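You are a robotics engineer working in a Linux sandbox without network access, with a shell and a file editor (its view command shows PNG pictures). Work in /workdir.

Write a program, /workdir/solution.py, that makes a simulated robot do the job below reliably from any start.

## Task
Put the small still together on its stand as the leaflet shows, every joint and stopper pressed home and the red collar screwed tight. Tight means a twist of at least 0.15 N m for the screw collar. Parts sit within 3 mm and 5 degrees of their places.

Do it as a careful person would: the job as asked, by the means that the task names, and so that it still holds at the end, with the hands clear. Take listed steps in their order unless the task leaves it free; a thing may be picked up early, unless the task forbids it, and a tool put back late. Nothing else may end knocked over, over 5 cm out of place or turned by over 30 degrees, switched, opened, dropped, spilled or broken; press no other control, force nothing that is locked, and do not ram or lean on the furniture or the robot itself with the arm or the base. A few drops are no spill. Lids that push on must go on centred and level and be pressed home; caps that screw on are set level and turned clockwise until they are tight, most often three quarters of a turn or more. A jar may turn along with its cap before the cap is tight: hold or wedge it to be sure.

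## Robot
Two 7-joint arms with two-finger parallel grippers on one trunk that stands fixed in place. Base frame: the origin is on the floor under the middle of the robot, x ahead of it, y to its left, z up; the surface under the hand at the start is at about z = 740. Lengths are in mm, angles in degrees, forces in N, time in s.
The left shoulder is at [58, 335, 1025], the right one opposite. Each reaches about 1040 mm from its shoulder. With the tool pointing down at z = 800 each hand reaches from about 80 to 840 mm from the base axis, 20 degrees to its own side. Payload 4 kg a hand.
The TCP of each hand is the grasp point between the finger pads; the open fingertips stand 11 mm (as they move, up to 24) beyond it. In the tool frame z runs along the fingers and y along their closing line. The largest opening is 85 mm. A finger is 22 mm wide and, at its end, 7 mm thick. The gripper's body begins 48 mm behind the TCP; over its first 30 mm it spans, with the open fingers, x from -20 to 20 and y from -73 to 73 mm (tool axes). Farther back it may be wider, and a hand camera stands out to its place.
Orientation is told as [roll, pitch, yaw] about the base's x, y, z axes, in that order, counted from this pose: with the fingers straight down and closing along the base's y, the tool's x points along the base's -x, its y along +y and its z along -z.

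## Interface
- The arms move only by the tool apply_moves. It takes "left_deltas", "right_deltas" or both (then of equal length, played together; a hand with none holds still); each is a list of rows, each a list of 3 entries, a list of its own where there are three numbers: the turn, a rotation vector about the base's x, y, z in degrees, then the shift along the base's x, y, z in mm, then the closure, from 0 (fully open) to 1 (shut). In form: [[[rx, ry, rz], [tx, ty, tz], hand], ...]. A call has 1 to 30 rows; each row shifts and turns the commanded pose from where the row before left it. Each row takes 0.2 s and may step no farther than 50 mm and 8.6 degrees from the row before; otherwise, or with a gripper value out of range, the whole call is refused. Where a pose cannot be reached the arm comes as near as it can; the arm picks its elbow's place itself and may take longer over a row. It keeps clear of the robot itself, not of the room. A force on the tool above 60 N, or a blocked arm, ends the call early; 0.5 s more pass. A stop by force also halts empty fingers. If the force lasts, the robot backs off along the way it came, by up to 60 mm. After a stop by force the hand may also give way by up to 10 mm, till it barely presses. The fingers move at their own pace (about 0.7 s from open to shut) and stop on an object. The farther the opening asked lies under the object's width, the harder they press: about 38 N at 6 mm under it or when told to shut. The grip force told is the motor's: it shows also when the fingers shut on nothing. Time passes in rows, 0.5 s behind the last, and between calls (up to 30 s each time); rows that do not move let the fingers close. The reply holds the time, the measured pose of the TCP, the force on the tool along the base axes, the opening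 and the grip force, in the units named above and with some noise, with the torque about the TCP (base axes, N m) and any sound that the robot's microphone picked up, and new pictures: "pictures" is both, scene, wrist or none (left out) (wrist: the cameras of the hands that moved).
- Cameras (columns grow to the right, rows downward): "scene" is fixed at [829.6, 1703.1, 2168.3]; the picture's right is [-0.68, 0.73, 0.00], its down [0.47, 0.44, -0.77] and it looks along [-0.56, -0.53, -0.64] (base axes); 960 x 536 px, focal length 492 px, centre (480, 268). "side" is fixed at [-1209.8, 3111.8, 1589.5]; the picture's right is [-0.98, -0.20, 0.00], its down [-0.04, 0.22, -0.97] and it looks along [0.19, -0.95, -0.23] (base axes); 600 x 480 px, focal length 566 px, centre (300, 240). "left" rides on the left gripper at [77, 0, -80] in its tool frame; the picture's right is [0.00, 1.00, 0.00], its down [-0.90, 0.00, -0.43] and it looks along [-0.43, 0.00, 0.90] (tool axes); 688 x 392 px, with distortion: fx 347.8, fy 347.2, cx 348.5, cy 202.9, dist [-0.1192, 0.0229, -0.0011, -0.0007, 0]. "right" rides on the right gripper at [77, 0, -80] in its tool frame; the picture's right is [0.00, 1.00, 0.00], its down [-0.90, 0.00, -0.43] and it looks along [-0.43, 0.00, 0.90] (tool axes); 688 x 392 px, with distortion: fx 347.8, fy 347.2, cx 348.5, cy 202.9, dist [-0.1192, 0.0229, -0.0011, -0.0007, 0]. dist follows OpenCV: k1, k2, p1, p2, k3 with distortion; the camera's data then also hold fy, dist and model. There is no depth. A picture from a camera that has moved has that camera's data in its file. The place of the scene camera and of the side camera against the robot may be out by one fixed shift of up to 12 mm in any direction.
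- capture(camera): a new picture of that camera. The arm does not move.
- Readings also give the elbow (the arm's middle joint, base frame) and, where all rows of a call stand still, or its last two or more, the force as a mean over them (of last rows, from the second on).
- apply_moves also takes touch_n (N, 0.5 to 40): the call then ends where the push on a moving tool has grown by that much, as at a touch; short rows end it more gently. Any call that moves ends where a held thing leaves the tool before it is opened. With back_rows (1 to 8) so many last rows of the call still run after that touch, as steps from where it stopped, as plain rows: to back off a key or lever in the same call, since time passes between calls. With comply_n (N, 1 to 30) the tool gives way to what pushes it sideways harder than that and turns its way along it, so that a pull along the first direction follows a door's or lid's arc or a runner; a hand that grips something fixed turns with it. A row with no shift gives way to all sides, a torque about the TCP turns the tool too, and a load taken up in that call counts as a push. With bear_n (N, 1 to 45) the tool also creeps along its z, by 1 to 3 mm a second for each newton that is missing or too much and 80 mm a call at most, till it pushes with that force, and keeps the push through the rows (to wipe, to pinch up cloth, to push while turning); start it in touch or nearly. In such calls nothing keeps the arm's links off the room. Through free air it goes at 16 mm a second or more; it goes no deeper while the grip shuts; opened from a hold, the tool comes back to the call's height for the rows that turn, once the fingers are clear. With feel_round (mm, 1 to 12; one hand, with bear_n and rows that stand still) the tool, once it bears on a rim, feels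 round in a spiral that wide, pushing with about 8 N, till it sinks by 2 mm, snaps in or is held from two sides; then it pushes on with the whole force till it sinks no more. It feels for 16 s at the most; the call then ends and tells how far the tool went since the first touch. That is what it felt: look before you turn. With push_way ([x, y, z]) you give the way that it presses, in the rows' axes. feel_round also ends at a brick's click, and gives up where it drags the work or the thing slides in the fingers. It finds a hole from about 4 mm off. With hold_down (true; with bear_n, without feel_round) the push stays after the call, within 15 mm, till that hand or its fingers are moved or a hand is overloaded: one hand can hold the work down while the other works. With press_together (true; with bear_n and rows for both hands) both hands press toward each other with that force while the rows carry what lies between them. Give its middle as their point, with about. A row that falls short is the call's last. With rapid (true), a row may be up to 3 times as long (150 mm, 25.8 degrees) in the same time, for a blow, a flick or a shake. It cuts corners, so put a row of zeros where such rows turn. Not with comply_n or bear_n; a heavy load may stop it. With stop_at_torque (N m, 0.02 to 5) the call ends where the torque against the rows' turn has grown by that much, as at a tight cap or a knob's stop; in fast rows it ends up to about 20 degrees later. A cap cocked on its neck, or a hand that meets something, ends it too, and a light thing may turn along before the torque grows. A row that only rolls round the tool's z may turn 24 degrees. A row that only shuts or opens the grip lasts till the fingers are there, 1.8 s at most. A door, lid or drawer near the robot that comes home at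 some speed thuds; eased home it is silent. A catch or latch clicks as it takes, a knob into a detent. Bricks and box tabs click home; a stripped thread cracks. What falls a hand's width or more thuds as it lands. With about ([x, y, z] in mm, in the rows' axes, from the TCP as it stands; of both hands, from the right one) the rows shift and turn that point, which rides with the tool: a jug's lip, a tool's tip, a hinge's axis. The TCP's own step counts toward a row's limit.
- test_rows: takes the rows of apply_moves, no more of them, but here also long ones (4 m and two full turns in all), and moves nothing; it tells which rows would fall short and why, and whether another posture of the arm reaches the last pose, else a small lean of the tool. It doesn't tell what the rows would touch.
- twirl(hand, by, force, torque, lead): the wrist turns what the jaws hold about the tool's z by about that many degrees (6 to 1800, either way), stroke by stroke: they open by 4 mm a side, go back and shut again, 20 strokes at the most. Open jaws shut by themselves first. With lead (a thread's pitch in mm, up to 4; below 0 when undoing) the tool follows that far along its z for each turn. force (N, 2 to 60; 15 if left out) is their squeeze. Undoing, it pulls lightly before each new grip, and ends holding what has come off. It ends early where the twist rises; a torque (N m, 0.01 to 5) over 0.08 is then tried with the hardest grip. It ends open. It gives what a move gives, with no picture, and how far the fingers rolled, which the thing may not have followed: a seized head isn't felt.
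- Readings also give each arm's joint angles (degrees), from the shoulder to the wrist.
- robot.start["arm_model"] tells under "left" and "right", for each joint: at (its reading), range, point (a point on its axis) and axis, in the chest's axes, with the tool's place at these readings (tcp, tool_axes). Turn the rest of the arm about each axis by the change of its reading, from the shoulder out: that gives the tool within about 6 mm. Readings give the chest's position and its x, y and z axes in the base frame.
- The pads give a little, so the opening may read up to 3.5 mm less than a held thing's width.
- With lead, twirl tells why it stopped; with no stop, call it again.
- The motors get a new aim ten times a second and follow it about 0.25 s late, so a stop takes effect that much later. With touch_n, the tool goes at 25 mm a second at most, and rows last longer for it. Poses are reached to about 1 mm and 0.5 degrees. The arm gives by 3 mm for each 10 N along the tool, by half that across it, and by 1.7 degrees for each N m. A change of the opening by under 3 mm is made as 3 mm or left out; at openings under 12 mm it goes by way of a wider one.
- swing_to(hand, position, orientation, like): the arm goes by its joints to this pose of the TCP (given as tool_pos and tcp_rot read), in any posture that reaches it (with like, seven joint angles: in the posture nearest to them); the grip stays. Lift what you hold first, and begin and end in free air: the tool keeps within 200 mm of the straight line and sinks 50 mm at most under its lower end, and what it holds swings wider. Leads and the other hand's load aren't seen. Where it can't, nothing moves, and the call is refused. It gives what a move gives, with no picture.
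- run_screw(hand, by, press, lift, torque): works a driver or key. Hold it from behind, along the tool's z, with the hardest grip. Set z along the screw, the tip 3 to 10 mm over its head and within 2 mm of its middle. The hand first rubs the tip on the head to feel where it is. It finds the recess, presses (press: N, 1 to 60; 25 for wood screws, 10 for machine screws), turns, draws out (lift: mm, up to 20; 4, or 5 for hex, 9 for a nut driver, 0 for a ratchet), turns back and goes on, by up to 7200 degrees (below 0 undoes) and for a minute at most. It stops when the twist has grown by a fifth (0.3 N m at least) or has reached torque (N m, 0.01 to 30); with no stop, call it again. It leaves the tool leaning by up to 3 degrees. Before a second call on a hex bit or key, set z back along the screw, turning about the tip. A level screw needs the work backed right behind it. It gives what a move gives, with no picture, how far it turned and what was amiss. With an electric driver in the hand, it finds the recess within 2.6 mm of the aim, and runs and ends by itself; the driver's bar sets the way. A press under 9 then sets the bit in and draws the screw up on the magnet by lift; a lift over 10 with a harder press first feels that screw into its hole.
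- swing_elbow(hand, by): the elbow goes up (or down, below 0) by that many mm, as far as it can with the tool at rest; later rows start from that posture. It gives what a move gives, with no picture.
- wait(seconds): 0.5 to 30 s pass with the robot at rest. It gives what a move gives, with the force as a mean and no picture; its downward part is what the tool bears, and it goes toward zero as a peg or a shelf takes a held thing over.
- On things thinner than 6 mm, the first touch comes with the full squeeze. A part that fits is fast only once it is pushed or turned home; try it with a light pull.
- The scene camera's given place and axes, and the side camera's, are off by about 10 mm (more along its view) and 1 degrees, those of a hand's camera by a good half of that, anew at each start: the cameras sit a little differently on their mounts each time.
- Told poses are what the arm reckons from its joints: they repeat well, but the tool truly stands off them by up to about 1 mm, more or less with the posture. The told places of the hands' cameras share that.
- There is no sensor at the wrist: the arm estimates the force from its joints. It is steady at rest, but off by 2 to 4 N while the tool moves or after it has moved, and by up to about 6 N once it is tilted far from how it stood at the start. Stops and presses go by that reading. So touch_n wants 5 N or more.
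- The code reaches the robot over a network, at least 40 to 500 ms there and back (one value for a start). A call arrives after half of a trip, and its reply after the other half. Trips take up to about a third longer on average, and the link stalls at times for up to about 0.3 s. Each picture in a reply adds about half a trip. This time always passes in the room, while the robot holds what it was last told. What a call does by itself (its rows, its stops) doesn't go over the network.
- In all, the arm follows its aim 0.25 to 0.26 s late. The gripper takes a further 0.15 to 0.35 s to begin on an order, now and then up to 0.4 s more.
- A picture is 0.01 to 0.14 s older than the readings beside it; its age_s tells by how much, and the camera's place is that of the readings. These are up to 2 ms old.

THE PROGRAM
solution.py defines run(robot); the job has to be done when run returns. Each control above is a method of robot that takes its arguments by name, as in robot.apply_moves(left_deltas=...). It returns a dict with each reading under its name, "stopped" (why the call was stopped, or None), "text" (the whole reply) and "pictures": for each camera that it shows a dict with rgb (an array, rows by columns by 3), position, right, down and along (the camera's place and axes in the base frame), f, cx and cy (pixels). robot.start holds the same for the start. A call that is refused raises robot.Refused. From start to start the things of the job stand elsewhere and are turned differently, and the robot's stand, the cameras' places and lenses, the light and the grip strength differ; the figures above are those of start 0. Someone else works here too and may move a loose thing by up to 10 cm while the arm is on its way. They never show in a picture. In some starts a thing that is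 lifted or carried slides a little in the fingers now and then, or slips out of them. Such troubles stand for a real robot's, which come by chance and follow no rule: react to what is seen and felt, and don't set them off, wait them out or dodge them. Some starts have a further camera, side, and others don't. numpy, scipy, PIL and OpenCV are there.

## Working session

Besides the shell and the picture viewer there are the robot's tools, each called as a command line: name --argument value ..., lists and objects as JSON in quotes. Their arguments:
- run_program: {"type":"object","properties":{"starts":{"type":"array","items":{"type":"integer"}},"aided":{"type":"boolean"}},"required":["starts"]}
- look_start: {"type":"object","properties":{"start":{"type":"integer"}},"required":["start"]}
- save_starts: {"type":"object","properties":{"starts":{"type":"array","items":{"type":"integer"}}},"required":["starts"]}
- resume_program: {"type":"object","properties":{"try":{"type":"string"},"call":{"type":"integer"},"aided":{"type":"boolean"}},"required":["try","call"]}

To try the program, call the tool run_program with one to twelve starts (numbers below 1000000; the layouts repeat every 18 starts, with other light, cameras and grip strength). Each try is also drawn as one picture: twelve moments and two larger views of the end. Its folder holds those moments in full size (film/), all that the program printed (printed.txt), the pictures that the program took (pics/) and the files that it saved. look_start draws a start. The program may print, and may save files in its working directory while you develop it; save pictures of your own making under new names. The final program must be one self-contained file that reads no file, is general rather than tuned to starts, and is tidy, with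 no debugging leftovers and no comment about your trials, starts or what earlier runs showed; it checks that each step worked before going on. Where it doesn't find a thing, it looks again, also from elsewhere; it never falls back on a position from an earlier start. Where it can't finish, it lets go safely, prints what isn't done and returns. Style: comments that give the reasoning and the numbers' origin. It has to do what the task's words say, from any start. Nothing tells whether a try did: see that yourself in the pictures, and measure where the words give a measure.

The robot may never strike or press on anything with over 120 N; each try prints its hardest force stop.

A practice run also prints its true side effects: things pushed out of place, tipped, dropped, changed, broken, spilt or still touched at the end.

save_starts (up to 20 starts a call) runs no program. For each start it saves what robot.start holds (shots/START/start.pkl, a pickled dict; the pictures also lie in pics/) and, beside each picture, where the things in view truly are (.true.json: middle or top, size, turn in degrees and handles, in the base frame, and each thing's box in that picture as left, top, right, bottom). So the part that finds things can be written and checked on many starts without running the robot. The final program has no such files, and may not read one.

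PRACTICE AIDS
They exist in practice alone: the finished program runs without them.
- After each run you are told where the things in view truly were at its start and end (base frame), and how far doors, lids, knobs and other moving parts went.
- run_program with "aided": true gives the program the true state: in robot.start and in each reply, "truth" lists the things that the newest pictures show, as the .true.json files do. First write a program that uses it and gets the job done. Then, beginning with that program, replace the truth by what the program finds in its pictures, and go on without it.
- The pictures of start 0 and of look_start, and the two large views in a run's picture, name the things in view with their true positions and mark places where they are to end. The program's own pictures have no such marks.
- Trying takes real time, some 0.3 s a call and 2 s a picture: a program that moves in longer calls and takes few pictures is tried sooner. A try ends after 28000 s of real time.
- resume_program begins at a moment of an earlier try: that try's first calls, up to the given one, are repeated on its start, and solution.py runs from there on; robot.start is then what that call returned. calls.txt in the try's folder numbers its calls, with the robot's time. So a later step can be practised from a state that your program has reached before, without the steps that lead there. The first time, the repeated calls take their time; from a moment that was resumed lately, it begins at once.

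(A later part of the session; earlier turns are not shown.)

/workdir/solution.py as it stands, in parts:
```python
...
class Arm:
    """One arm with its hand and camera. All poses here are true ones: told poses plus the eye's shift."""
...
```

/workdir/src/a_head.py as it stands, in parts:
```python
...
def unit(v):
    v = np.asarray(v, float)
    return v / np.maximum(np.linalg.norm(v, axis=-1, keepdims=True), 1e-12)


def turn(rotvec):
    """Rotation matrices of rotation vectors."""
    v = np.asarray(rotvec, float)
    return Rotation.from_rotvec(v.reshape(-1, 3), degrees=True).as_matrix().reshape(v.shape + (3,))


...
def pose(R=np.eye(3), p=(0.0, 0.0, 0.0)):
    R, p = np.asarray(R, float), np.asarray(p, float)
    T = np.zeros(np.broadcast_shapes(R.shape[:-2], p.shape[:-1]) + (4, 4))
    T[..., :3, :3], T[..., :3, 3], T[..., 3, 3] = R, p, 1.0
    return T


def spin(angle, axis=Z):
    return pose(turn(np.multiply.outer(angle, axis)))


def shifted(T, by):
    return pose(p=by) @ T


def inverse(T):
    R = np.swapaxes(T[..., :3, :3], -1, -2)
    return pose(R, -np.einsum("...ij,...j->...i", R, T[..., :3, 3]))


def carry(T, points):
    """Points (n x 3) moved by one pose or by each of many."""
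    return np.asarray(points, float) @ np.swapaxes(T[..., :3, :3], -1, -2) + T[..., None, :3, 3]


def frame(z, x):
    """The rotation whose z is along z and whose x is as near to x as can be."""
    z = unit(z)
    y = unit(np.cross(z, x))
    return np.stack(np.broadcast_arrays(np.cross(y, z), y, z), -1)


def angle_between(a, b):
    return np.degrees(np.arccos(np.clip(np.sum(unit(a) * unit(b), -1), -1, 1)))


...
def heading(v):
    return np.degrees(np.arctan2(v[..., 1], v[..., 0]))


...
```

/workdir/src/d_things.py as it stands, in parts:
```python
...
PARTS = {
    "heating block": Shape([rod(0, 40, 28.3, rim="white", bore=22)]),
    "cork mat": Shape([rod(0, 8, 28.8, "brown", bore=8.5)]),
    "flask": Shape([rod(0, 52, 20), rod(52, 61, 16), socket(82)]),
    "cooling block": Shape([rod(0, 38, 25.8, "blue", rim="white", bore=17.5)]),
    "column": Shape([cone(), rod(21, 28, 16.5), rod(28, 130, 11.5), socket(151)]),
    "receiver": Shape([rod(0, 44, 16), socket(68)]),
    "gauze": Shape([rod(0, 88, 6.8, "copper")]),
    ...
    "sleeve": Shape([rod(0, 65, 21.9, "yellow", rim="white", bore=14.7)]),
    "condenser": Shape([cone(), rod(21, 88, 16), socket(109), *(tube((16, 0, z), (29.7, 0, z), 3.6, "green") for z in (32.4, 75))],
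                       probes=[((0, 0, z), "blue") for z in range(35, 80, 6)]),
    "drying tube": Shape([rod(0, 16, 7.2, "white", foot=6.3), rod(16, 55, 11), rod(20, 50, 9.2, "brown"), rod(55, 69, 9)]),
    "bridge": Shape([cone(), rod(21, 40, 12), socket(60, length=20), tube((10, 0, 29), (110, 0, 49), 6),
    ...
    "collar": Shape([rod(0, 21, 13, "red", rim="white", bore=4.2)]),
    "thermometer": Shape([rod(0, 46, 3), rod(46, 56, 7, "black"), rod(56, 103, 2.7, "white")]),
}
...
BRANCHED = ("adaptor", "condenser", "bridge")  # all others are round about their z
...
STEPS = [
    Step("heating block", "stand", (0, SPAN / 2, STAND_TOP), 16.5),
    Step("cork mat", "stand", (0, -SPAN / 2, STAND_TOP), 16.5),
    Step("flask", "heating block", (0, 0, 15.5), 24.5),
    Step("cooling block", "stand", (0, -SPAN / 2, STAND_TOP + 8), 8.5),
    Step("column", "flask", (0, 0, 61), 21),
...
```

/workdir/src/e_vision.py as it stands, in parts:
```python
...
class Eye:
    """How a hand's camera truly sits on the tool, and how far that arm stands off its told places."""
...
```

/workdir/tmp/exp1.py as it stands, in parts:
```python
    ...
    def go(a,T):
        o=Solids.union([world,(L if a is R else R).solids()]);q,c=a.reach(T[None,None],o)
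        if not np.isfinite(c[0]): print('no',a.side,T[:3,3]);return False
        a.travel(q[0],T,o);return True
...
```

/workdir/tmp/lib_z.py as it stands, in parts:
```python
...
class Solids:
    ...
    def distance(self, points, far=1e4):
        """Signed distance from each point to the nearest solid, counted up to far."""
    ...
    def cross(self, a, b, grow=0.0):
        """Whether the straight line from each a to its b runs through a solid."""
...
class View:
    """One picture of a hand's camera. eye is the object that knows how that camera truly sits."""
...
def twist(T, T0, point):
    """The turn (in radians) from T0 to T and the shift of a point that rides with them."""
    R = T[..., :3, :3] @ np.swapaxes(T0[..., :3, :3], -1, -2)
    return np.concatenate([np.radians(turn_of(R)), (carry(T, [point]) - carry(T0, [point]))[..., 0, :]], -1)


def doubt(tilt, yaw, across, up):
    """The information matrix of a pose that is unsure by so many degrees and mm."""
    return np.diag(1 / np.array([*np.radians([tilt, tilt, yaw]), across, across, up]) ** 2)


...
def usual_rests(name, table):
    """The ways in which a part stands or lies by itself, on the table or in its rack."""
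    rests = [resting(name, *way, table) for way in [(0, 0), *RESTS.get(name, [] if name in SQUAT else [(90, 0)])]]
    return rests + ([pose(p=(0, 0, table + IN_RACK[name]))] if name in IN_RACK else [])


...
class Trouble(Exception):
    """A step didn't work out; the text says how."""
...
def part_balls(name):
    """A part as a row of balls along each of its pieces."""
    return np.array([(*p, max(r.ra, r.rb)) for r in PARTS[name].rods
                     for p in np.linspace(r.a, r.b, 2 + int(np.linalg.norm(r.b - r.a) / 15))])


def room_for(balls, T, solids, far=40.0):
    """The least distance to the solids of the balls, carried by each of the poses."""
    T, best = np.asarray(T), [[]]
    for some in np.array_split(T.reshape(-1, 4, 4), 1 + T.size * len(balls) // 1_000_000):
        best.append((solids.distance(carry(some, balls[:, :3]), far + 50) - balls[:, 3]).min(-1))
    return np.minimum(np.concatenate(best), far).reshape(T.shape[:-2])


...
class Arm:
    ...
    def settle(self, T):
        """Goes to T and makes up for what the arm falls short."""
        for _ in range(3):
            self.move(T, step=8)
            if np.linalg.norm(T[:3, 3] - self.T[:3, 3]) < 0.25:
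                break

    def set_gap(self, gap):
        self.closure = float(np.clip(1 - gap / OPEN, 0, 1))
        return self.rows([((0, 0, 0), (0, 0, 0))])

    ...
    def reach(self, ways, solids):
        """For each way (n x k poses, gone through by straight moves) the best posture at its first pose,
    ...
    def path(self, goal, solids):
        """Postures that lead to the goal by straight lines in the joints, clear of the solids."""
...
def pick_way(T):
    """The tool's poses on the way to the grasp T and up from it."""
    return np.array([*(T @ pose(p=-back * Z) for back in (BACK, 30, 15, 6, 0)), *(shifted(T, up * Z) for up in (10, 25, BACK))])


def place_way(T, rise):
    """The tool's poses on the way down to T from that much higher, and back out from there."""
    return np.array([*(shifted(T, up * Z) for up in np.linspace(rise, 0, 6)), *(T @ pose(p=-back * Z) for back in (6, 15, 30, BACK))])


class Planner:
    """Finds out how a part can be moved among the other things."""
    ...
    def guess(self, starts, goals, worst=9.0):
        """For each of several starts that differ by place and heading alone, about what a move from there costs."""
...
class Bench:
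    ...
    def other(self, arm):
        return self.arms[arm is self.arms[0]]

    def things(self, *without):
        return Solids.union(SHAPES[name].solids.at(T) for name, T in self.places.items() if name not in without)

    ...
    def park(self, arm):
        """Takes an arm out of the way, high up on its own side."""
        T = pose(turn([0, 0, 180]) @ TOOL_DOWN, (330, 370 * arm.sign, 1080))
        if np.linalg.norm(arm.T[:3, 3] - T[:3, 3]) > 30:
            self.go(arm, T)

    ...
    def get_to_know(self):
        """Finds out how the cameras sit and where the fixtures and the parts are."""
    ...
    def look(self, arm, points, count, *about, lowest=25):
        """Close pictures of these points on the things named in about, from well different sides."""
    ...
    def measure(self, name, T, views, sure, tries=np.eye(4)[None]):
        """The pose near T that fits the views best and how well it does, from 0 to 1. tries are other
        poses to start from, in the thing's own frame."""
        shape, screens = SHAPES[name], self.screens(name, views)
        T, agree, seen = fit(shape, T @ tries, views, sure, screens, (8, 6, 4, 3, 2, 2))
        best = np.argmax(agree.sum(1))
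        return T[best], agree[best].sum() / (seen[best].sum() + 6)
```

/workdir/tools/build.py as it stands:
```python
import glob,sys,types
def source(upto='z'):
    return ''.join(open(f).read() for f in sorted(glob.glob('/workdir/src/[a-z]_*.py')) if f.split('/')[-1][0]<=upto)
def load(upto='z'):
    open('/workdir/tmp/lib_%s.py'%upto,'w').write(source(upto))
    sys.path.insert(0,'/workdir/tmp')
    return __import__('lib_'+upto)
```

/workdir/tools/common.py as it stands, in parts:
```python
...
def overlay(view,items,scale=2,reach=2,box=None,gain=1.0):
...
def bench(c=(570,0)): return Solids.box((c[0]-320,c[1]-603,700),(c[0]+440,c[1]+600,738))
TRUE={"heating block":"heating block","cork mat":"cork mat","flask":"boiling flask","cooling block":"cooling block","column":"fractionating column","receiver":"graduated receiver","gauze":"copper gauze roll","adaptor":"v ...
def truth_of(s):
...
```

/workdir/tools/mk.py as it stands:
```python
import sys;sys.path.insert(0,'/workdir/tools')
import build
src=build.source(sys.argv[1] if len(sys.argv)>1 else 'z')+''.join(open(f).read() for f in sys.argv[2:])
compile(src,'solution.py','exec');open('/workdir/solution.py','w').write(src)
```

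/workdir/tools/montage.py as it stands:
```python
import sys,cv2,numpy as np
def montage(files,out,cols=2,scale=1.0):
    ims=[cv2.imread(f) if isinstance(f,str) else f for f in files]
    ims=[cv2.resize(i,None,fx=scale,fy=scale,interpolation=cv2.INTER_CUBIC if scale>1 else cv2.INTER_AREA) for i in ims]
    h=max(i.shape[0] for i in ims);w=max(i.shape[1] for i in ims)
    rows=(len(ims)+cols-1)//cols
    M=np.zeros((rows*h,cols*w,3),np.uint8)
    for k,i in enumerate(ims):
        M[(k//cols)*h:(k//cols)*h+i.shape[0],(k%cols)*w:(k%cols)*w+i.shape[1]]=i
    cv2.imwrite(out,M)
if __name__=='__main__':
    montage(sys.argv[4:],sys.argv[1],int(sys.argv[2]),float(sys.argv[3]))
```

```bash
cd /workdir; cat > src/i_job.py <<'E'


# ---------------------------------------------------------------- doing the job

IN_HAND = doubt(4, 6, 5, 5)
IN_STILL = doubt(0.7, 3, 2, 2)
STANDING = ("heating block", "cork mat", "flask", "cooling block", "receiver", "sleeve", "bridge", "stopper", "plug", "bush", "collar")


def upright(T):
    """The pose with the same origin and heading whose z is straight up."""
    return pose(frame(Z, T[:3, 0]), T[:3, 3])


def at_rest(name, T, table):
    """The usual rest that T is near to, at T's place and heading; or T itself if there is none."""
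    middle = PARTS[name].middle
    for rest in usual_rests(name, table):
        if name not in BRANCHED:
            # A round part is rolled about its axis till the same side is up.
            rest = rest @ spin(heading(rest[2, :3]) - heading(T[2, :3]))
        off = angle_between(rest[2, :3], T[2, :3])
        if off < 4.5 and abs((carry(T, [middle]) - carry(rest, [middle]))[0, 2]) < 2.5:
            R = turn(off * unit(np.cross(T[:3, :3] @ rest[2, :3], Z))) @ T[:3, :3]
            return pose(R, np.append(carry(T, [middle])[0, :2], carry(rest, [middle])[0, 2]) - R @ middle)
    return T


class Job(Bench):
    def planner(self, name, *without):
        return Planner(name, self.arms, self.room, self.things(name, *without))

    def goals(self, step):
        """The poses in which the fingers may let go of the part."""
        seat = carry(self.places[step.base], [step.seat])[0] + step.short * Z
        return pose(turn(np.outer(np.arange(0, 360, 15.0) if step.yaw is None else [step.yaw], Z)), seat)

    def free_spots(self, name):
        """Two places on either side where a part and a hand have most room, within easy reach."""
        grid = np.array([(x, y, self.table + 10) for x in range(340, 661, 20) for y in range(-480, 481, 20)])
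        stand = self.places["stand"][:3, 3]
        room = np.minimum(self.things(name).distance(grid), np.minimum(grid[:, 0] - stand[0] + 320, grid[:, 1] - stand[1] + 560))
        worth, spots = np.minimum(room, 150) - np.hypot(grid[:, 0] - 460, np.abs(grid[:, 1]) - 260) / 8, []
        for side in (1, -1, 1, -1):
            spots.append(grid[np.argmax(np.where(side * grid[:, 1] > 0, worth, -np.inf))] * (1, 1, 0))
            worth[np.linalg.norm(grid[:, :2] - spots[-1][:2], axis=1) < 120] = -1e3
        return np.array(spots)

    def stopovers(self, step):
        """Sets of poses where the part can be put down to be taken up in another way, each with its cost."""
        name, T, sets = step.name, self.places[step.name], []
        rests = usual_rests(name, self.table)
        now = [rest for rest in rests if name not in BRANCHED and abs(rest[2, 2] - T[2, 2]) < 0.1]
        ways = [(rest, 0.0) for rest in rests[1:] if rest[2, 2] < 0.5 and (name not in BRANCHED or rest[2, :3] @ T[2, :3] > 0.8)]
        if name in STANDING:
            ways.append((rests[name == "bridge"], 0.5))
        for rest, cost in ways[:3]:
            turned = spin(np.arange(0, 360, 30.0)) @ shifted(rest, -carry(rest, [PARTS[name].middle])[0] * (1, 1, 0))
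            places = shifted(turned[:, None], self.free_spots(name)).reshape(-1, 4, 4)
            room = room_for(part_balls(name), places, self.things(name))
            sets.append((places[room > 15], cost + (40 - room[room > 15]) / 25, HOVER))
        if name in ("adaptor", "condenser"):
            places = self.goals(step)[0] @ spin(np.arange(15, 360, 15.0))
            sets.append((places[room_for(part_balls(name)[np.abs(part_balls(name)[:, 0]) > 25], places, self.things(name)) > 5],
                         0.0, step.depth + HOVER))
        return sets

    def plan(self, step):
        """The next Move for this step and whether it brings the part to its seat."""
        planner, T, goals = self.planner(step.name), self.places[step.name], self.goals(step)
        best = direct = planner.move(T, goals, step.depth - step.short + HOVER)
        if not direct or direct.cost > 6:
            for places, cost, rise in self.stopovers(step):
                worst = best.cost if best else 25.0
                move = planner.move(T, places, rise, 1.5 + cost + planner.guess(places, goals), worst) if len(places) else None
                best = move or best
        if not best:
            raise Trouble(f"no way was found to take the {step.name}")
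        return best, best is direct

    def pick(self, name, move):
        arm, grasp = move.arm, move.grasp
        self.park(self.other(arm))
        arm.set_gap(grasp.opening)
        self.go(arm, pick_way(self.places[name] @ grasp.T))
        views = []
        for back in (14, 0):
            views.append(arm.view())
            T, score = self.measure(name, self.places[name], views, doubt(2, 6, 5, 1))
            T = at_rest(name, T, self.table)
            say("  seen", name, score, carry(T, [PARTS[name].middle]) - carry(self.places[name], [PARTS[name].middle]), off(name, T))
            if score < 0.2:
                raise Trouble(f"the {name} isn't where it was")
            self.places[name] = T
            if arm.move(T @ grasp.T @ pose(p=-back * Z), step=5 if back else 2, touch_n=10)["stopped"]:
                raise Trouble(f"the hand met something on its way to the {name}")
        arm.set_gap(grasp.width - 7)
        say("  grip", arm.gap, grasp.width, arm.reply[arm.side + "_grip_force"], arm.force)
        if not -4.5 < arm.gap - grasp.width < 3:
            raise Trouble(f"the fingers didn't get hold of the {name}")
        grip = inverse(arm.T) @ self.places.pop(name)
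        arm.holds, arm.grip = name, shifted(grip, -(grip @ grasp.T)[1, 3] * Y)
        arm.move(shifted(arm.T, BACK * Z), step=8)

    def in_hand(self, arm, views):
        """Measures how the part sits in the fingers, which it may have slid through."""
        name, grasp = arm.holds, inverse(arm.grip)
        slides = [(0, 0, 0), (6, 0, 0), (-6, 0, 0), (0, 0, 6), (0, 0, -6)]
        tries = np.array([grasp @ pose(turn(angle * Y), slide) @ arm.grip for angle in (0, 8, -8) for slide in slides])
        T, score = self.measure(name, arm.T @ arm.grip, views, IN_HAND, tries)
        say("  held", score, twist(T, arm.T @ arm.grip, (0, 0, 0)) * np.repeat([57.3, 1], 3), off(name, T))
        if score < 0.2:
            raise Trouble(f"the {name} can't be seen in the fingers")
        arm.grip = inverse(arm.T) @ T
        return T

    def line_up(self, arm, step, goal):
        """Brings the held part over its seat, as the other hand's camera sees them both. Gives the tool's
        pose with the part at its seat."""
        rise = step.depth + HOVER
        self.go(arm, place_way(goal @ inverse(arm.grip), rise - step.short))
        T = arm.T @ arm.grip
        views = self.look(self.other(arm), [*carry(T, PARTS[step.name].marks), T[:3, 3] - (HOVER + 15) * Z], 2, step.name, step.base)
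        T = self.in_hand(arm, views)
        base, score = self.measure(step.base, self.places[step.base], views, IN_STILL)
        say("  base", score, twist(base, self.places[step.base], step.seat) * np.repeat([57.3, 1], 3), off(step.base, base))
        mouth = carry(base, [np.add(step.seat, step.depth * Z)])[0]
        seated = pose((goal if step.name in BRANCHED else upright(T))[:3, :3], mouth - step.depth * Z) @ inverse(arm.grip)
        arm.settle(shifted(seated, rise * Z))
        return seated

    def lower(self, arm, T, step, force):
        """Goes down to T till it meets that force; gives how far above T it then is."""
        while arm.T[2, 3] > T[2, 3] + 0.3:
            if arm.move(shifted(T, max(0, arm.T[2, 3] - T[2, 3] - 30 * step) * Z), step=step, touch_n=force)["stopped"]:
                break
        say("  low", arm.T[2, 3] - T[2, 3], arm.force, arm.reply["stopped"], sound(arm))
        return arm.T[2, 3] - T[2, 3]

    def let_go(self, arm, opening):
        self.places[arm.holds], arm.holds = arm.T @ arm.grip, None
        arm.set_gap(opening)
        arm.move(arm.T @ pose(p=-BACK * Z), step=8)

    def put_down(self, name, move):
        arm = move.arm
        self.go(arm, place_way(move.goal @ inverse(arm.grip), HOVER + 10))
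        self.in_hand(arm, self.look(self.other(arm), carry(arm.T @ arm.grip, PARTS[name].marks), 2, name))
        T = move.goal @ inverse(arm.grip)
        arm.settle(shifted(T, 6 * Z))
        self.lower(arm, shifted(T, -3 * Z), 0.7, 5)
        self.let_go(arm, move.grasp.opening)
        self.places[name] = move.goal

    def do(self, step):
        for _ in range(3):
            move, final = self.plan(step)
            say(step.name, move.arm.side, final, move.cost, move.goal[:3, 3], "tilts", angle_between((self.places[step.name] @ move.grasp.T)[:3, 2], -Z), angle_between((move.goal @ move.grasp.T)[:3, 2], -Z))
            self.pick(step.name, move)
            arm = move.arm
            if move.goal[2, 3] < self.table + 18:
                self.put_down(step.name, move)
                continue
            seated = self.line_up(arm, step, move.goal)
            end = shifted(seated, (step.short or -8) * Z)
            self.lower(arm, shifted(seated, (step.depth + 3) * Z), 3, 8)
            left = self.lower(arm, end, 1 if step.depth < 50 else 2, 7)
            if final and not step.short:
                for force in (15, 25, 35):
                    self.lower(arm, end, 0.5, force)
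            self.let_go(arm, move.grasp.opening)
            T = self.places[step.name]
            views = self.look(self.other(arm), carry(T, PARTS[step.name].marks), 1, step.name, step.base)
            T, score = self.measure(step.name, T, views, doubt(3, 3, 2, 4))
            say("  after", score, (inverse(self.places[step.base]) @ T)[:3, 3], angle_between(T[:3, 2], Z), off(step.name, T))
            self.places[step.name] = T
            if final:
                self.fitted.append(step.name)
                return


def run(robot):
    job = Job(robot)
    job.get_to_know()
    for name in PARTS:
        if name in job.places:
            job.places[name] = at_rest(name, job.places[name], job.table)
    for step in STEPS:
        job.do(step)
E
cat > tmp/dbg.py <<'E'

import pickle,time,re
TRUE={"heating block":"heating block","cork mat":"cork mat","flask":"boiling flask","cooling block":"cooling block","column":"fractionating column","receiver":"graduated receiver","gauze":"copper gauze roll","adaptor":"vent adaptor","sleeve":"lagging sleeve","condenser":"coil condenser","drying tube":"drying tube","bridge":"still bridge","plug":"vent plug","bush":"sealing bush","stopper":"joint stopper","collar":"screw collar","thermometer":"stem thermometer"}
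TRUTH={};CALLS=[0];JOB=[]
np.set_printoptions(precision=1,suppress=True,linewidth=200)
def say(*a):
    t=' '.join('%.2f'%x if isinstance(x,(float,np.floating)) else re.sub(r'\s+',' ',str(x)).replace('[ ','[') for x in a if x is not None)
    with open('say.txt','a') as f: f.write('%d %s\n'%(CALLS[0],t))
def off(name,T):
    t=TRUTH.get(TRUE.get(name))
    if t: return 'err%s t%s'%(carry(T,[PARTS[name].middle])[0]-t['centre'],t.get('tilt'))
def sound(arm):
    return ' '.join('%s=%s'%(k,v) for k,v in arm.reply.items() if 'sound' in k or 'hear' in k) or None
class Spy:
    def __init__(s,r): s.r=r;s.start=r.start;s.Refused=r.Refused
    def __getattr__(s,n):
        def f(**k):
            r=getattr(s.r,n)(**k);CALLS[0]+=1
            tr=r.get('truth') or []
            for t in (tr['things'] if isinstance(tr,dict) else tr): TRUTH[t['name']]=t
            with open('text.txt','a') as f: f.write('#%d %s %s\n%s\n'%(CALLS[0],n,{a:b for a,b in k.items() if 'deltas' not in a},r['text']))
            return r
        return f
_view=Arm.view
def view(self):
    v=_view(self)
    if JOB:
        j=JOB[0];v.call=CALLS[0]
        pickle.dump(dict(side=self.side,lens=v.lens,told=v.told,gap=v.gap,mount=self.eye.mount,shift=self.eye.shift,places=dict(j.places),truth=dict(TRUTH),jpg=cv2.imencode('.png',v.rgb)[1],
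            arms=[(a.T,a.q,a.gap,a.holds,a.grip) for a in j.arms]),open('v%04d.pkl'%CALLS[0],'wb'))
    return v
Arm.view=view
_init=Job.__init__
def init(self,robot): _init(self,robot);JOB.append(self)
Job.__init__=init
_run=run
def run(robot):
    import traceback
    try: _run(Spy(robot))
    except Exception: say(traceback.format_exc());print(traceback.format_exc()[-600:])
    print('cpu',round(time.process_time()),'calls',CALLS[0])
E
python tools/mk.py i tmp/dbg.py
```

```text
(no output)
```

run_program --starts '[12]' --aided true

```text
start 12: the program ran to its end; ended at 991 s after 405 calls; force stops 5, the hardest at 61 N; side effects: none; picture: runs/008_start12/film.png
truly, at the start (base frame, mm): heating block middle [736.0, 47.0, 760.0], turned -170.0 degrees; boiling flask middle [626.0, 184.0, 781.0], turned 4.0 degrees; copper gauze roll middle [718.0, 314.0, 788.0], turned -82.0 degrees; lagging sleeve middle [371.0, 109.0, 772.0], turned -156.0 degrees; cork mat middle [674.0, -79.0, 744.0], turned 75.0 degrees; cooling block middle [431.0, -238.0, 759.0], turned -56.0 degrees; graduated receiver middle [890.0, -291.0, 774.0], turned -44.0 degrees; sealing bush middle [681.0, -340.0, 773.0], turned -91.0 degrees; stem thermometer middle [679.0, -440.0, 796.0], turned -91.0 degrees; fractionating column middle [390.0, 297.0, 755.0], turned -81.0 degrees; vent adaptor middle [368.0, -396.0, 751.0], turned -118.0 degrees; coil condenser middle [563.0, -488.0, 753.0], turned -85.0 degrees; drying tube middle [571.0, -222.0, 751.0], turned 106.0 degrees; vent plug middle [560.0, -347.0, 749.0], turned -63.0 degrees; still bridge middle [514.0, 426.0, 752.0], turned 68.0 degrees; screw collar middle [680.0, -390.0, 777.0],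 turned -91.0 degrees
truly, at the end (base frame, mm): heating block middle [595.0, 22.0, 782.0], turned 131.0 degrees; boiling flask middle [595.0, 23.0, 817.0], turned 61.0 degrees; copper gauze roll middle [595.0, 24.0, 910.0], turned -74.0 degrees; lagging sleeve middle [371.0, 109.0, 772.0], turned -156.0 degrees; cooling block middle [595.0, -97.0, 789.0], turned -133.0 degrees; stem thermometer middle [679.0, -440.0, 796.0], turned -91.0 degrees; fractionating column middle [595.0, 23.0, 913.0], turned -179.0 degrees; vent adaptor middle [368.0, -396.0, 751.0], turned -118.0 degrees; coil condenser middle [563.0, -488.0, 753.0], turned -85.0 degrees; drying tube middle [571.0, -222.0, 751.0], turned 106.0 degrees; still bridge middle [514.0, 426.0, 752.0], turned 68.0 degrees; screw collar middle [680.0, -390.0, 777.0], turned -91.0 degrees; joint stopper middle [479.0, -119.0, 751.0], turned -92.0 degrees; leaflet middle [896.0, -30.0, 873.0], turned -90.0 degrees; long glassware rack middle [725.0, 259.0, 753.0], turned -82.0 degrees
k (most recent call last):
  File "solution.py", line 1623, in run
    try: _run(Spy(robot))
         ~~~~^^^^^^^^^^^^
  File "solution.py", line 1584, in run
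    job.do(step)
    ~~~~~~^^^^^^
  File "solution.py", line 1554, in do
    self.pick(step.name, move)
    ~~~~~~~~~^^^^^^^^^^^^^^^^^
  File "solution.py", line 1480, in pick
    self.go(arm, pick_way(self.places[name] @ grasp.T))
    ~~~~~~~^^^^^^^^^^^^^^^^^^^^^^^^^^^^^^^^^^^^^^^^^^^^
  File "solution.py", line 1283, in go
    raise NoWay(f"the {arm.side} arm can't reach its place")
<run_path>.NoWay: the left arm can't reach its place

cpu 53 calls 405
```

```bash
cd /workdir; cd runs/008_start12; ls | head -5; head -80 say.txt | cut -c1-220; grep -i -h -E "sound|click|thud" text.txt | cut -c1-200 | sort | uniq -c
```

```text
calls.txt
film
film.png
pics
printed.txt
56 heating block left True 0.28 [595.3 22.5 760.3] tilts 15.00 15.00
62  seen heating block 0.63 [[0.1 -0.1 0. ]] err[0.4 -0.2 -0.2] t0
64  seen heating block 0.53 [[0.2 -0.3 0. ]] err[0.6 -0.5 -0.2] t0
66  grip 56.90 56.60 26.00 [1. 0.6 -0.5]
77  held 0.27 [13.2 -12.6 -1.2 8.8 8.9 8.5] err[4.3 3.8 7.2] t0
77  base 0.53 [0.3 -0.5 -0.1 -0.9 -0.5 0. ]
82  low -0.29 [1.9 0.9 1.4]
83  low 25.31 [1. 0.8 -0.1] stopped in row 7 (left hand): the force on the tool changed by as much as was asked; the commanded pose now lies on the row's line, as far along as the tool got
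84  low 22.21 [0.3 0.9 0.4] stopped in row 29 (left hand): the force on the tool changed by as much as was asked; the commanded pose now lies on the row's line, as far along as the tool got
91  low 4.31 [-1.5 2.9 1.4] stopped in row 12 (left hand): the arm was blocked (hand on something outside); the commanded pose is now the measured one
98  low 4.81 [-1.7 3.4 0.5] stopped in row 11 (left hand): the arm was blocked (hand on something outside); the commanded pose is now the measured one
103  after 0.30 [0.5 60.8 22. ] 6.43 err[2.8 5.3 -5.3] t12
103 cork mat right True 3.19 [595.3 -97.5 760.3] tilts 0.00 0.00
111  seen cork mat 0.54 [[0. -0.5 0. ]] err[-0.1 -0.6 -0.2] t0
113  seen cork mat 0.57 [[-0.1 -0.1 0. ]] err[-0.3 -0.7 -0.2] t0
115  grip 56.90 57.60 19.30 [-1.9 -0.7 2. ]
128  held 0.36 [1.3 1.6 -0. -0.4 0.5 0.6] err[-0.1 0. 0.3] t0
128  base 0.68 [0.2 -0.8 -0. -0.4 0.4 -1. ]
132  low -0.69 [-2.5 0.2 0.9]
133  low 10.91 [-2.9 -0.9 2.3] stopped in row 22 (right hand): the force on the tool changed by as much as was asked; the commanded pose now lies on the row's line, as far along as the tool got
134  low 10.41 [-2.9 -0.9 2. ] stopped in row 21 (right hand): the force on the tool changed by as much as was asked; the commanded pose now lies on the row's line, as far along as the tool got
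138  low 9.71 [-5.1 -2.9 5.4] stopped in row 13 (right hand): the force on the tool passed its limit at 60 N (the readings are from after the stop); the commanded pose is now the measured one
142  low 10.11 [-4.4 -4. 8.2] stopped in row 7 (right hand): the force on the tool passed its limit at 60 N (the readings are from after the stop); the commanded pose is now the measured one
151  after 0.16 [-0.4 -61.4 21.6] 0.97 err[-0.1 -1. -0.6] t0
151 flask left True 0.67 [595. 21.7 777.2] tilts 0.00 0.00
158  seen flask 0.68 [[-0. -0.5 0. ]] err[0.4 -0.4 -0.2] t0
160  seen flask 0.65 [[-0.1 0. 0. ]] err[0.2 -0.4 -0.2] t0
162  grip 39.20 40.00 18.90 [0.4 -0.1 -0.4]
174  held 0.59 [0.8 -0.5 0. 2.2 -0.4 -3.3] err[1.6 -0.5 -0.9] t1
174  base 0.32 [0.3 0.2 0.6 -0.6 -0.1 5.7] err[0.2 2.1 -2.6] t0
182  low -4.09 [0.6 0.5 -1.6]
183  low 27.51 [1.1 0.3 0.5] stopped in row 10 (left hand): the force on the tool changed by as much as was asked; the commanded pose now lies on the row's line, as far along as the tool got
194  low -0.49 [13.3 5.8 22.5]
194  low -0.49 [13.3 5.8 22.5]
194  low -0.49 [13.3 5.8 22.5]
199  after 0.66 [2.2 -3.2 15.6] 0.48 err[-2.3 -3.9 0.9] t0
199 cooling block left True 0.27 [595.3 -97.5 768.3] tilts 0.00 0.00
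209  seen cooling block 0.72 [[-0.1 -0.7 0. ]] err[-0.2 -0.8 -0.2] t0
211  seen cooling block 0.68 [[0.2 0.1 0. ]] err[-0. -0.7 -0.2] t0
213  grip 51.70 51.60 19.80 [-0.3 0.3 -1.9]
230  held 0.65 [0.2 -0.4 -0. 0.1 0.7 0.2] err[0.1 -0. -0.4] t0
230  base 0.68 [-0. -0.8 0. -0.3 -0.2 -1.2]
234  low 0.28 [0.7 0.2 -0.9]
235  low 11.28 [0.2 0. 0. ] stopped in row 15 (left hand): the force on the tool changed by as much as was asked; the commanded pose now lies on the row's line, as far along as the tool got
238  low 3.88 [-3.5 1.7 4. ] stopped in row 12 (left hand): the force on the tool changed by as much as was asked; the commanded pose now lies on the row's line, as far along as the tool got
248  low 2.88 [0.4 -1.7 0.8] stopped in row 8 (left hand): the arm was blocked; the commanded pose is now the measured one
260  low 2.98 [-0.3 -0.9 0.2] stopped in row 7 (left hand): the arm was blocked; the commanded pose is now the measured one
269  after 0.23 [-1.1 -61.6 23.7] 2.68 err[-0.3 -1.5 -6.5] t0
269 column right True 1.39 [592.7 19.2 837.9] tilts 47.00 45.00
278  seen column 0.61 [[-0.3 -0.8 0. ]] err[0. -0.4 -0.4] t92
280  seen column 0.58 [[0. 0. 0.]] err[0.1 -0.4 -0.4] t92
282  grip 24.50 23.00 31.60 [-1.4 -3.2 2.2]
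295  held 0.35 [-0.1 -0.1 -0. 0.6 -0. -0.5] err[1. -0. -0.1] t0
295  base 0.59 [-0.7 -0.1 0.1 2.3 3.2 -0.8] err[-0.1 -0.9 0.1] t0
299  low -0.52 [-1.5 -2.5 2.8]
300  low 9.28 [-2.5 -3.4 2.4] stopped in row 30 (right hand): the force on the tool changed by as much as was asked; the commanded pose now lies on the row's line, as far along as the tool got
305  low -0.22 [0.7 -4. 36.4]
305  low -0.22 [0.7 -4. 36.4]
305  low -0.22 [0.7 -4. 36.4]
309  after 0.15 [3.3 -9.4 50.1] 4.08 err[-0.2 1.4 -10.7] t0
309 receiver right True 1.08 [594.6 -98.6 779. ] tilts 30.00 30.00
320  seen receiver 0.69 [[-0.5 -0.2 0. ]] err[0.1 -1. -0.2] t0
322  seen receiver 0.74 [[0.3 0.3 0. ]] err[0.4 -0.7 -0.2] t0
324  grip 23.90 24.60 19.20 [0.2 -1.4 2.1]
334  held 0.71 [-1. 1.2 -0. -0.3 -1.4 0.3] err[0.2 -0.2 0.2] t0
334  base 0.52 [-0.8 -0.8 1. 0.8 1.1 4.5] err[0.5 -0.3 -2. ] t0
338  low -0.33 [-2.9 -2.9 2. ]
339  low 27.97 [-1.7 -2.8 1.5] stopped in row 10 (right hand): the force on the tool changed by as much as was asked; the commanded pose now lies on the row's line, as far along as the tool got
346  low 6.57 [-4.4 -5.9 6. ] stopped in row 6 (right hand): the force on the tool passed its limit at 61 N (the readings are from after the stop); the commanded pose is now the measured one
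352  low 6.47 [-5.3 -4.3 6.8] stopped in row 10 (right hand): the force on the tool passed its limit at 60 N (the readings are from after the stop); the commanded pose is now the measured one
358  low 6.47 [-6.5 -4.4 8.4] stopped in row 9 (right hand): the force on the tool passed its limit at 61 N (the readings are from after the stop); the commanded pose is now the measured one
365  after 0.70 [-0. 2.1 21.4] 2.06 err[-0.2 -0.2 0.8] t0
365 gauze left True 3.09 [593.3 26.9 901.9] tilts 15.00 15.00
374  seen gauze 0.74 [[0.7 -1. 0. ]] err[0.6 -1.1 -0.2] t0
376  seen gauze 0.82 [[0.4 -0.3 0. ]] err[1. -1.4 -0.2] t0
378  grip 14.00 13.60 22.90 [-0.1 0.3 0.4]
389  held 0.70 [0.6 0.2 -0. -0.6 3.1 -0.5] err[-0.7 0.7 -0.5] t0
389  base 0.13 [0.1 -0.5 -0.6 0.3 0.9 -1.8] err[-0.3 2.3 -12.4] t0
393  low -0.13 [0.9 0.6 -1.5]
395  low 13.27 [2.1 0.3 1.9] stopped in row 8 (left hand): the force on the tool changed by as much as was asked (hand on the other arm); the commanded pose now lies on the row's line, as far along as the tool got
```

View /workdir/runs/008_start12/film.png

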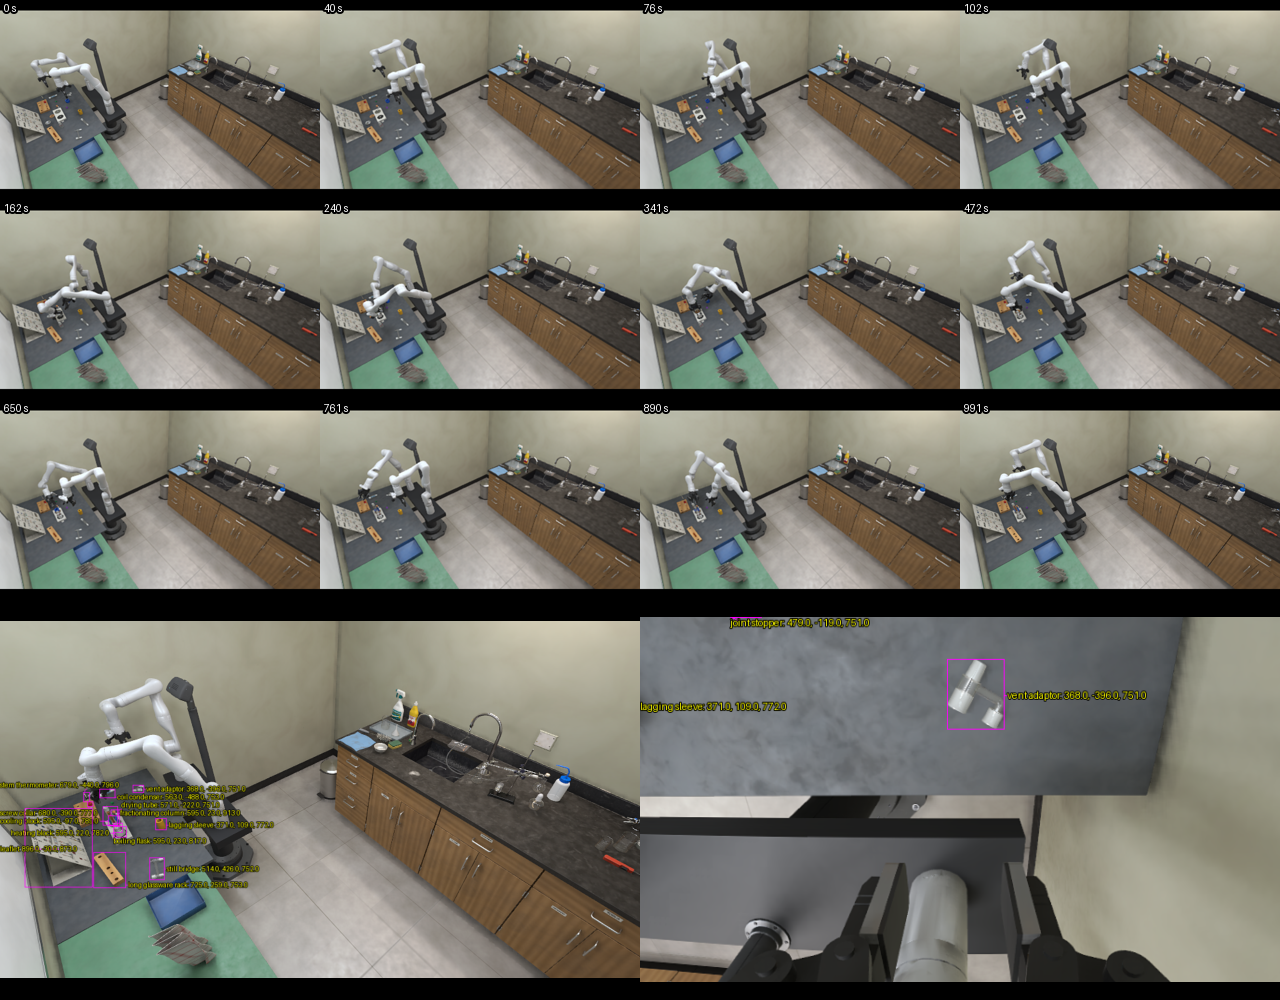

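```bash
cd /workdir/runs/008_start12; tail -n +81 say.txt | cut -c1-200 | head -12; grep -A22 -E "^#(300) " text.txt | cut -c1-300; cat > /workdir/tools/calls.py <<'E'
import sys,re
t=open(sys.argv[1]+'/text.txt').read();side=sys.argv[2]
for r in sys.argv[3:]:
    a,b=map(int,r.split('-'))
    for blk in re.split(r'\n(?=#\d+ )',t):
        n=int(blk[1:blk.index(' ')])
        if a<=n<=b:
            L=blk.split('\n');g=lambda k:next((l.split(': ',1)[1] for l in L if l.startswith(side+'_'+k)),'')
            other=[l[:110] for l in L[1:] if l and not re.match(r'(left|right)_|clock|chest|roll|The (left|right)',l)]
            print(L[0].replace('apply_moves','mv')[:60],g('tool_pos'),g('wrist_force'),g('torque'),g('finger_gap'),*other)
E
python /workdir/tools/calls.py . left 83-98 183-195 | cut -c1-230
```

```text
399  after 0.05 [2.6 -3.2 86.7] 0.65 err[3.1 -3. 47.2] t0
399 adaptor left False 5.60 [595.4 -97. 831.7] tilts 45.00 45.00
405 Traceback (most recent call last): File "solution.py", line 1623, in run try: _run(Spy(robot)) ~~~~^^^^^^^^^^^^ File "solution.py", line 1584, in run job.do(step) ~~~~~~^^^^^^ File "solution.py", 
#300 apply_moves {'touch_n': 7}
clock: 714.3
left_tool_pos: [580.1, 111.9, 965.2]
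left_tcp_rot: [-67.7, 10.4, 6.4]
left_wrist_force: [-0.1, 1.0, -2.3]
left_torque: [-0.26, -0.04, -0.22]
left_finger_gap: 63.5
left_grip_force: 0.2
left_joint angles: [-7.3, 46.3, 0.9, 91.9, -71.5, 77.9, -143.8]
left_elbow: [361.1, 373.9, 1315.1]
right_tool_pos: [582.6, 22.7, 918.4]
right_tcp_rot: [0.3, -45.2, -0.1]
right_wrist_force: [-2.5, -3.4, 2.4]
right_torque: [0.14, -0.13, 0.21]
right_finger_gap: 24.5
right_grip_force: 32.0
right_joint angles: [50.0, 36.1, 1.3, 100.4, 74.0, 32.8, 69.4]
right_elbow: [224.1, -144.0, 1365.2]
right joints allow a turn about the tool's z of: [360.0, -110.0]
chest position: [0.1, 0.1, 1024.7]
chest axes: [[1.0, 0.0, 0.0], [0.0, 1.0, 0.0], [0.0, 0.0, 1.0]]
stops so far: 6, the hardest at 60 N
stopped in row 30 (right hand): the force on the tool changed by as much as was asked; the commanded pose now lies on the row's line, as far along as the tool got
#83 mv {'touch_n': 7} [592.1, 20.9, 807.6] [1.0, 0.8, -0.1] [-0.16, 0.1, -0.06] 56.9 left joints allow a turn about the tool's z of: [280.0, -120.0] stopped in row 7 (left hand): the force on the tool changed by as much as was ask
#84 mv {'touch_n': 15} [591.9, 20.6, 804.5] [0.3, 0.9, 0.4] [-0.24, 0.05, 0.01] 56.9 left joints allow a turn about the tool's z of: [280.0, -120.0] stopped in row 29 (left hand): the force on the tool changed by as much as was as
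#85 mv {'touch_n': 25} [593.3, 18.0, 802.1] [-1.6, -1.3, 16.0] [-0.35, 0.19, -0.16] 56.9 left joints allow a turn about the tool's z of: [280.0, -120.0]
#86 mv {'touch_n': 25} [597.1, 22.8, 786.8] [1.7, 1.1, 15.2] [-0.57, -0.19, 0.11] 56.0 left joints allow a turn about the tool's z of: [280.0, -120.0]
#87 mv {'touch_n': 25} [597.0, 22.8, 786.7] [5.1, 2.3, 20.0] [-0.62, -0.24, 0.05] 56.0 left joints allow a turn about the tool's z of: [280.0, -120.0]
#88 mv {'touch_n': 25} [596.8, 22.6, 786.6] [9.9, 3.0, 24.4] [-0.63, -0.57, 0.02] 56.0 left joints allow a turn about the tool's z of: [280.0, -120.0]
#89 mv {'touch_n': 25} [596.8, 22.8, 786.5] [11.3, 4.6, 27.3] [-0.68, -0.92, 0.26] 56.0 left joints allow a turn about the tool's z of: [280.0, -120.0]
#90 mv {'touch_n': 25} [596.7, 22.8, 786.5] [14.8, 6.6, 32.3] [-0.75, -1.0, 0.28] 56.0 left joints allow a turn about the tool's z of: [280.0, -120.0]
#91 mv {'touch_n': 25} [596.6, 24.0, 786.6] [-1.5, 2.9, 1.4] [-0.2, -0.16, 0.1] 56.0 left joints allow a turn about the tool's z of: [280.0, -120.0] stops so far: 1 stopped in row 12 (left hand): the arm was blocked (hand on somet
#92 mv {'touch_n': 35} [596.7, 22.1, 786.8] [0.1, 6.1, 5.1] [-0.33, -0.36, 0.19] 56.0 left joints allow a turn about the tool's z of: [280.0, -120.0] stops so far: 1
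#93 mv {'touch_n': 35} [596.5, 22.1, 786.7] [4.8, 5.4, 8.9] [-0.32, -0.39, 0.15] 56.0 left joints allow a turn about the tool's z of: [280.0, -120.0] stops so far: 1
#94 mv {'touch_n': 35} [596.4, 22.0, 786.7] [6.1, 7.3, 13.9] [-0.35, -0.57, 0.18] 56.0 left joints allow a turn about the tool's z of: [280.0, -120.0] stops so far: 1
#95 mv {'touch_n': 35} [596.2, 21.9, 786.7] [9.5, 6.8, 19.1] [-0.51, -0.64, 0.17] 56.0 left joints allow a turn about the tool's z of: [280.0, -120.0] stops so far: 1
#96 mv {'touch_n': 35} [596.0, 22.2, 786.6] [13.0, 7.6, 25.1] [-0.56, -0.9, 0.22] 56.0 left joints allow a turn about the tool's z of: [280.0, -120.0] stops so far: 1
#97 mv {'touch_n': 35} [595.8, 22.0, 786.6] [14.0, 9.0, 29.8] [-0.7, -1.08, 0.29] 56.0 left joints allow a turn about the tool's z of: [280.0, -120.0] stops so far: 1
#98 mv {'touch_n': 35} [595.2, 21.8, 787.1] [-1.7, 3.4, 0.5] [-0.3, -0.07, -0.04] 56.0 left joints allow a turn about the tool's z of: [280.0, -120.0] stops so far: 2 stopped in row 11 (left hand): the arm was blocked (hand on som
#183 mv {'touch_n': 7} [591.1, 20.8, 862.9] [1.1, 0.3, 0.5] [-0.18, 0.11, -0.01] 39.2 left joints allow a turn about the tool's z of: [290.0, -100.0] stops so far: 4, the hardest at 60 N stopped in row 10 (left hand): the force on
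#184 mv {'touch_n': 15} [592.9, 21.4, 848.5] [2.8, 0.8, 0.1] [0.0, -0.06, 0.04] 39.2 left joints allow a turn about the tool's z of: [300.0, -100.0] stops so far: 4, the hardest at 60 N
#185 mv {'touch_n': 15} [593.3, 21.8, 837.9] [5.6, 1.4, 3.1] [-0.11, -0.24, 0.06] 39.2 left joints allow a turn about the tool's z of: [300.0, -100.0] stops so far: 4, the hardest at 60 N
#186 mv {'touch_n': 15} [593.3, 21.5, 837.7] [8.0, 3.0, 5.7] [-0.1, -0.36, 0.03] 39.2 left joints allow a turn about the tool's z of: [300.0, -100.0] stops so far: 4, the hardest at 60 N
#187 mv {'touch_n': 15} [593.4, 21.3, 837.6] [9.1, 3.2, 7.9] [0.04, -0.27, 0.03] 39.2 left joints allow a turn about the tool's z of: [300.0, -100.0] stops so far: 4, the hardest at 60 N
#188 mv {'touch_n': 15} [593.1, 21.3, 837.6] [12.1, 3.4, 10.2] [-0.02, -0.45, 0.04] 39.2 left joints allow a turn about the tool's z of: [300.0, -100.0] stops so far: 4, the hardest at 60 N
#189 mv {'touch_n': 15} [592.6, 21.3, 837.6] [13.3, 4.8, 13.5] [-0.01, -0.44, 0.05] 39.2 left joints allow a turn about the tool's z of: [300.0, -100.0] stops so far: 4, the hardest at 60 N
#190 mv {'touch_n': 15} [592.6, 20.9, 837.5] [12.4, 5.6, 16.5] [-0.09, -0.39, -0.04] 39.2 left joints allow a turn about the tool's z of: [300.0, -90.0] stops so far: 4, the hardest at 60 N
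#191 mv {'touch_n': 15} [592.4, 20.8, 837.6] [12.3, 7.1, 19.4] [-0.06, -0.31, -0.05] 39.2 left joints allow a turn about the tool's z of: [300.0, -90.0] stops so far: 4, the hardest at 60 N
#192 mv {'touch_n': 15} [591.7, 20.8, 836.9] [14.5, 6.5, 20.8] [0.08, -0.23, -0.07] 39.2 left joints allow a turn about the tool's z of: [300.0, -90.0] stops so far: 4, the hardest at 60 N
#193 mv {'touch_n': 15} [591.3, 20.3, 836.5] [13.8, 5.7, 21.4] [0.09, -0.3, -0.08] 39.2 left joints allow a turn about the tool's z of: [300.0, -90.0] stops so far: 4, the hardest at 60 N
#194 mv {'touch_n': 15} [591.2, 19.6, 834.9] [13.3, 5.8, 22.5] [0.02, -0.33, -0.05] 39.2 left joints allow a turn about the tool's z of: [300.0, -90.0] stops so far: 4, the hardest at 60 N
#195 mv {} [581.7, 14.7, 823.3] [4.7, 0.0, 8.9] [-0.04, -0.28, -0.09] 53.6 left joints allow a turn about the tool's z of: [300.0, -90.0] stops so far: 4, the hardest at 60 N
```

```bash
cd /workdir; cat >> tools/common.py <<'E'
def load_view(f,eyes={}):
    d=pickle.load(open(f,'rb'));v=View.__new__(View);e=eyes.setdefault((os.path.dirname(f),d['side']),Eye());e.mount,e.shift=d['mount'],d['shift']
    v.rgb,v.lens,v.told,v.gap,v.eye,v.grey,v.d=cv2.imdecode(d['jpg'],1),d['lens'],d['told'],d['gap'],e,d.get('grey',e.grey),d;return v
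def views_of(run,*calls):
    run=glob.glob('/workdir/runs/'+run+'*')[0] if not os.path.isdir('/workdir/runs/'+run) else '/workdir/runs/'+run
    fs=sorted(glob.glob(run+'/v*.pkl'));num=np.array([int(f[-8:-4]) for f in fs])
    out=[]
    for c in calls:
        c,n=c if isinstance(c,tuple) else (c,1)
        out+=[load_view(f) for f in np.array(fs)[num<=c][-n:]]
    return out
E
cat > tools/show.py <<'E'
"show.py run call[:n] ... [-o] : pictures taken last before these calls; -o overlays what was believed"
import sys;sys.path.insert(0,'/workdir/tools')
from common import *
a=[x for x in sys.argv[2:] if x[0]!='-'];V=views_of(sys.argv[1],*[tuple(map(int,x.split(':'))) if ':' in x else int(x) for x in a]);ims=[]
for v in V:
    it=[(PARTS[n],T) for n,T in v.d['places'].items() if n in PARTS]+[(PARTS[h],T@g) for T,q,gap,h,g in v.d['arms'] if h]
    ims.append(overlay(v,it if '-o' in sys.argv else [],1))
montage(ims,'/workdir/tmp/m.png',min(3,len(ims)) if len(ims)!=4 else 2)
E
python tools/show.py 008 77:2 128:2 174:2 295:2 389:2 399 365; sed -n '1,3p' runs/008_start12/calls.txt; awk 'NR>=310 && NR<=366' runs/008_start12/calls.txt | cut -c1-34 | tr '\n' '|' | sed 's/  */ /g' | cut -c1-1800; grep -h "grip_force" runs/008_start12/text.txt | awk '$2>5' | sort | uniq -c | sort -k1 -n -r | head -12 | tr '\n' ' '
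```

```text
1 3.4 s swing_to
2 6.7 s swing_to
3 10.3 s swing_to
310 746.3 s swing_to|311 750.0 s swing_to|312 751.9 s swing_to|313 752.8 s apply_moves|314 755.0 s swing_to|315 758.2 s swing_to|316 761.4 s swing_to|317 764.5 s swing_to|318 767.7 s swing_to|319 770.3 s swing_to|320 770.5 s capture|321 773.0 s apply_moves|322 773.2 s capture|323 775.7 s apply_moves|324 777.8 s apply_moves|325 779.8 s apply_moves|326 783.2 s swing_to|327 785.2 s swing_to|328 788.9 s swing_to|329 792.3 s swing_to|330 792.5 s capture|331 796.4 s swing_to|332 799.8 s swing_to|333 801.8 s swing_to|334 802.0 s capture|335 803.3 s apply_moves|336 804.2 s apply_moves|337 805.1 s apply_moves|338 806.4 s apply_moves|339 809.0 s apply_moves|340 815.6 s apply_moves|341 822.2 s apply_moves|342 826.3 s apply_moves|343 830.0 s apply_moves|344 833.5 s apply_moves|345 836.8 s apply_moves|346 838.6 s apply_moves|347 842.1 s apply_moves|348 845.5 s apply_moves|349 848.8 s apply_moves|350 852.1 s apply_moves|351 855.4 s apply_moves|352 858.0 s apply_moves|353 861.5 s apply_moves|354 864.8 s apply_moves|355 868.1 s apply_moves|356 871.4 s apply_moves|357 874.8 s apply_moves|358 877.3 s apply_moves|359 879.4 s apply_moves|360 881.6 s apply_moves|361 884.2 s swing_to|362 887.3 s swing_to|363 890.4 s swing_to|364 893.4 s swing_to|365 893.6 s capture|366 899.9 s swing_to|
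     12 left_grip_force: 19.1       7 right_grip_force: 19.5       7 right_grip_force: 19.2       6 right_grip_force: 19.7       6 left_grip_force: 19.8       6 left_grip_force: 19.5       6 left_grip_force: 19.0       6 left_grip_force: 18.9       6 left_grip_force: 18.5       5 right_grip_force: 19.8       5 right_grip_force: 19.3       5 right_grip_force: 19.1 
```

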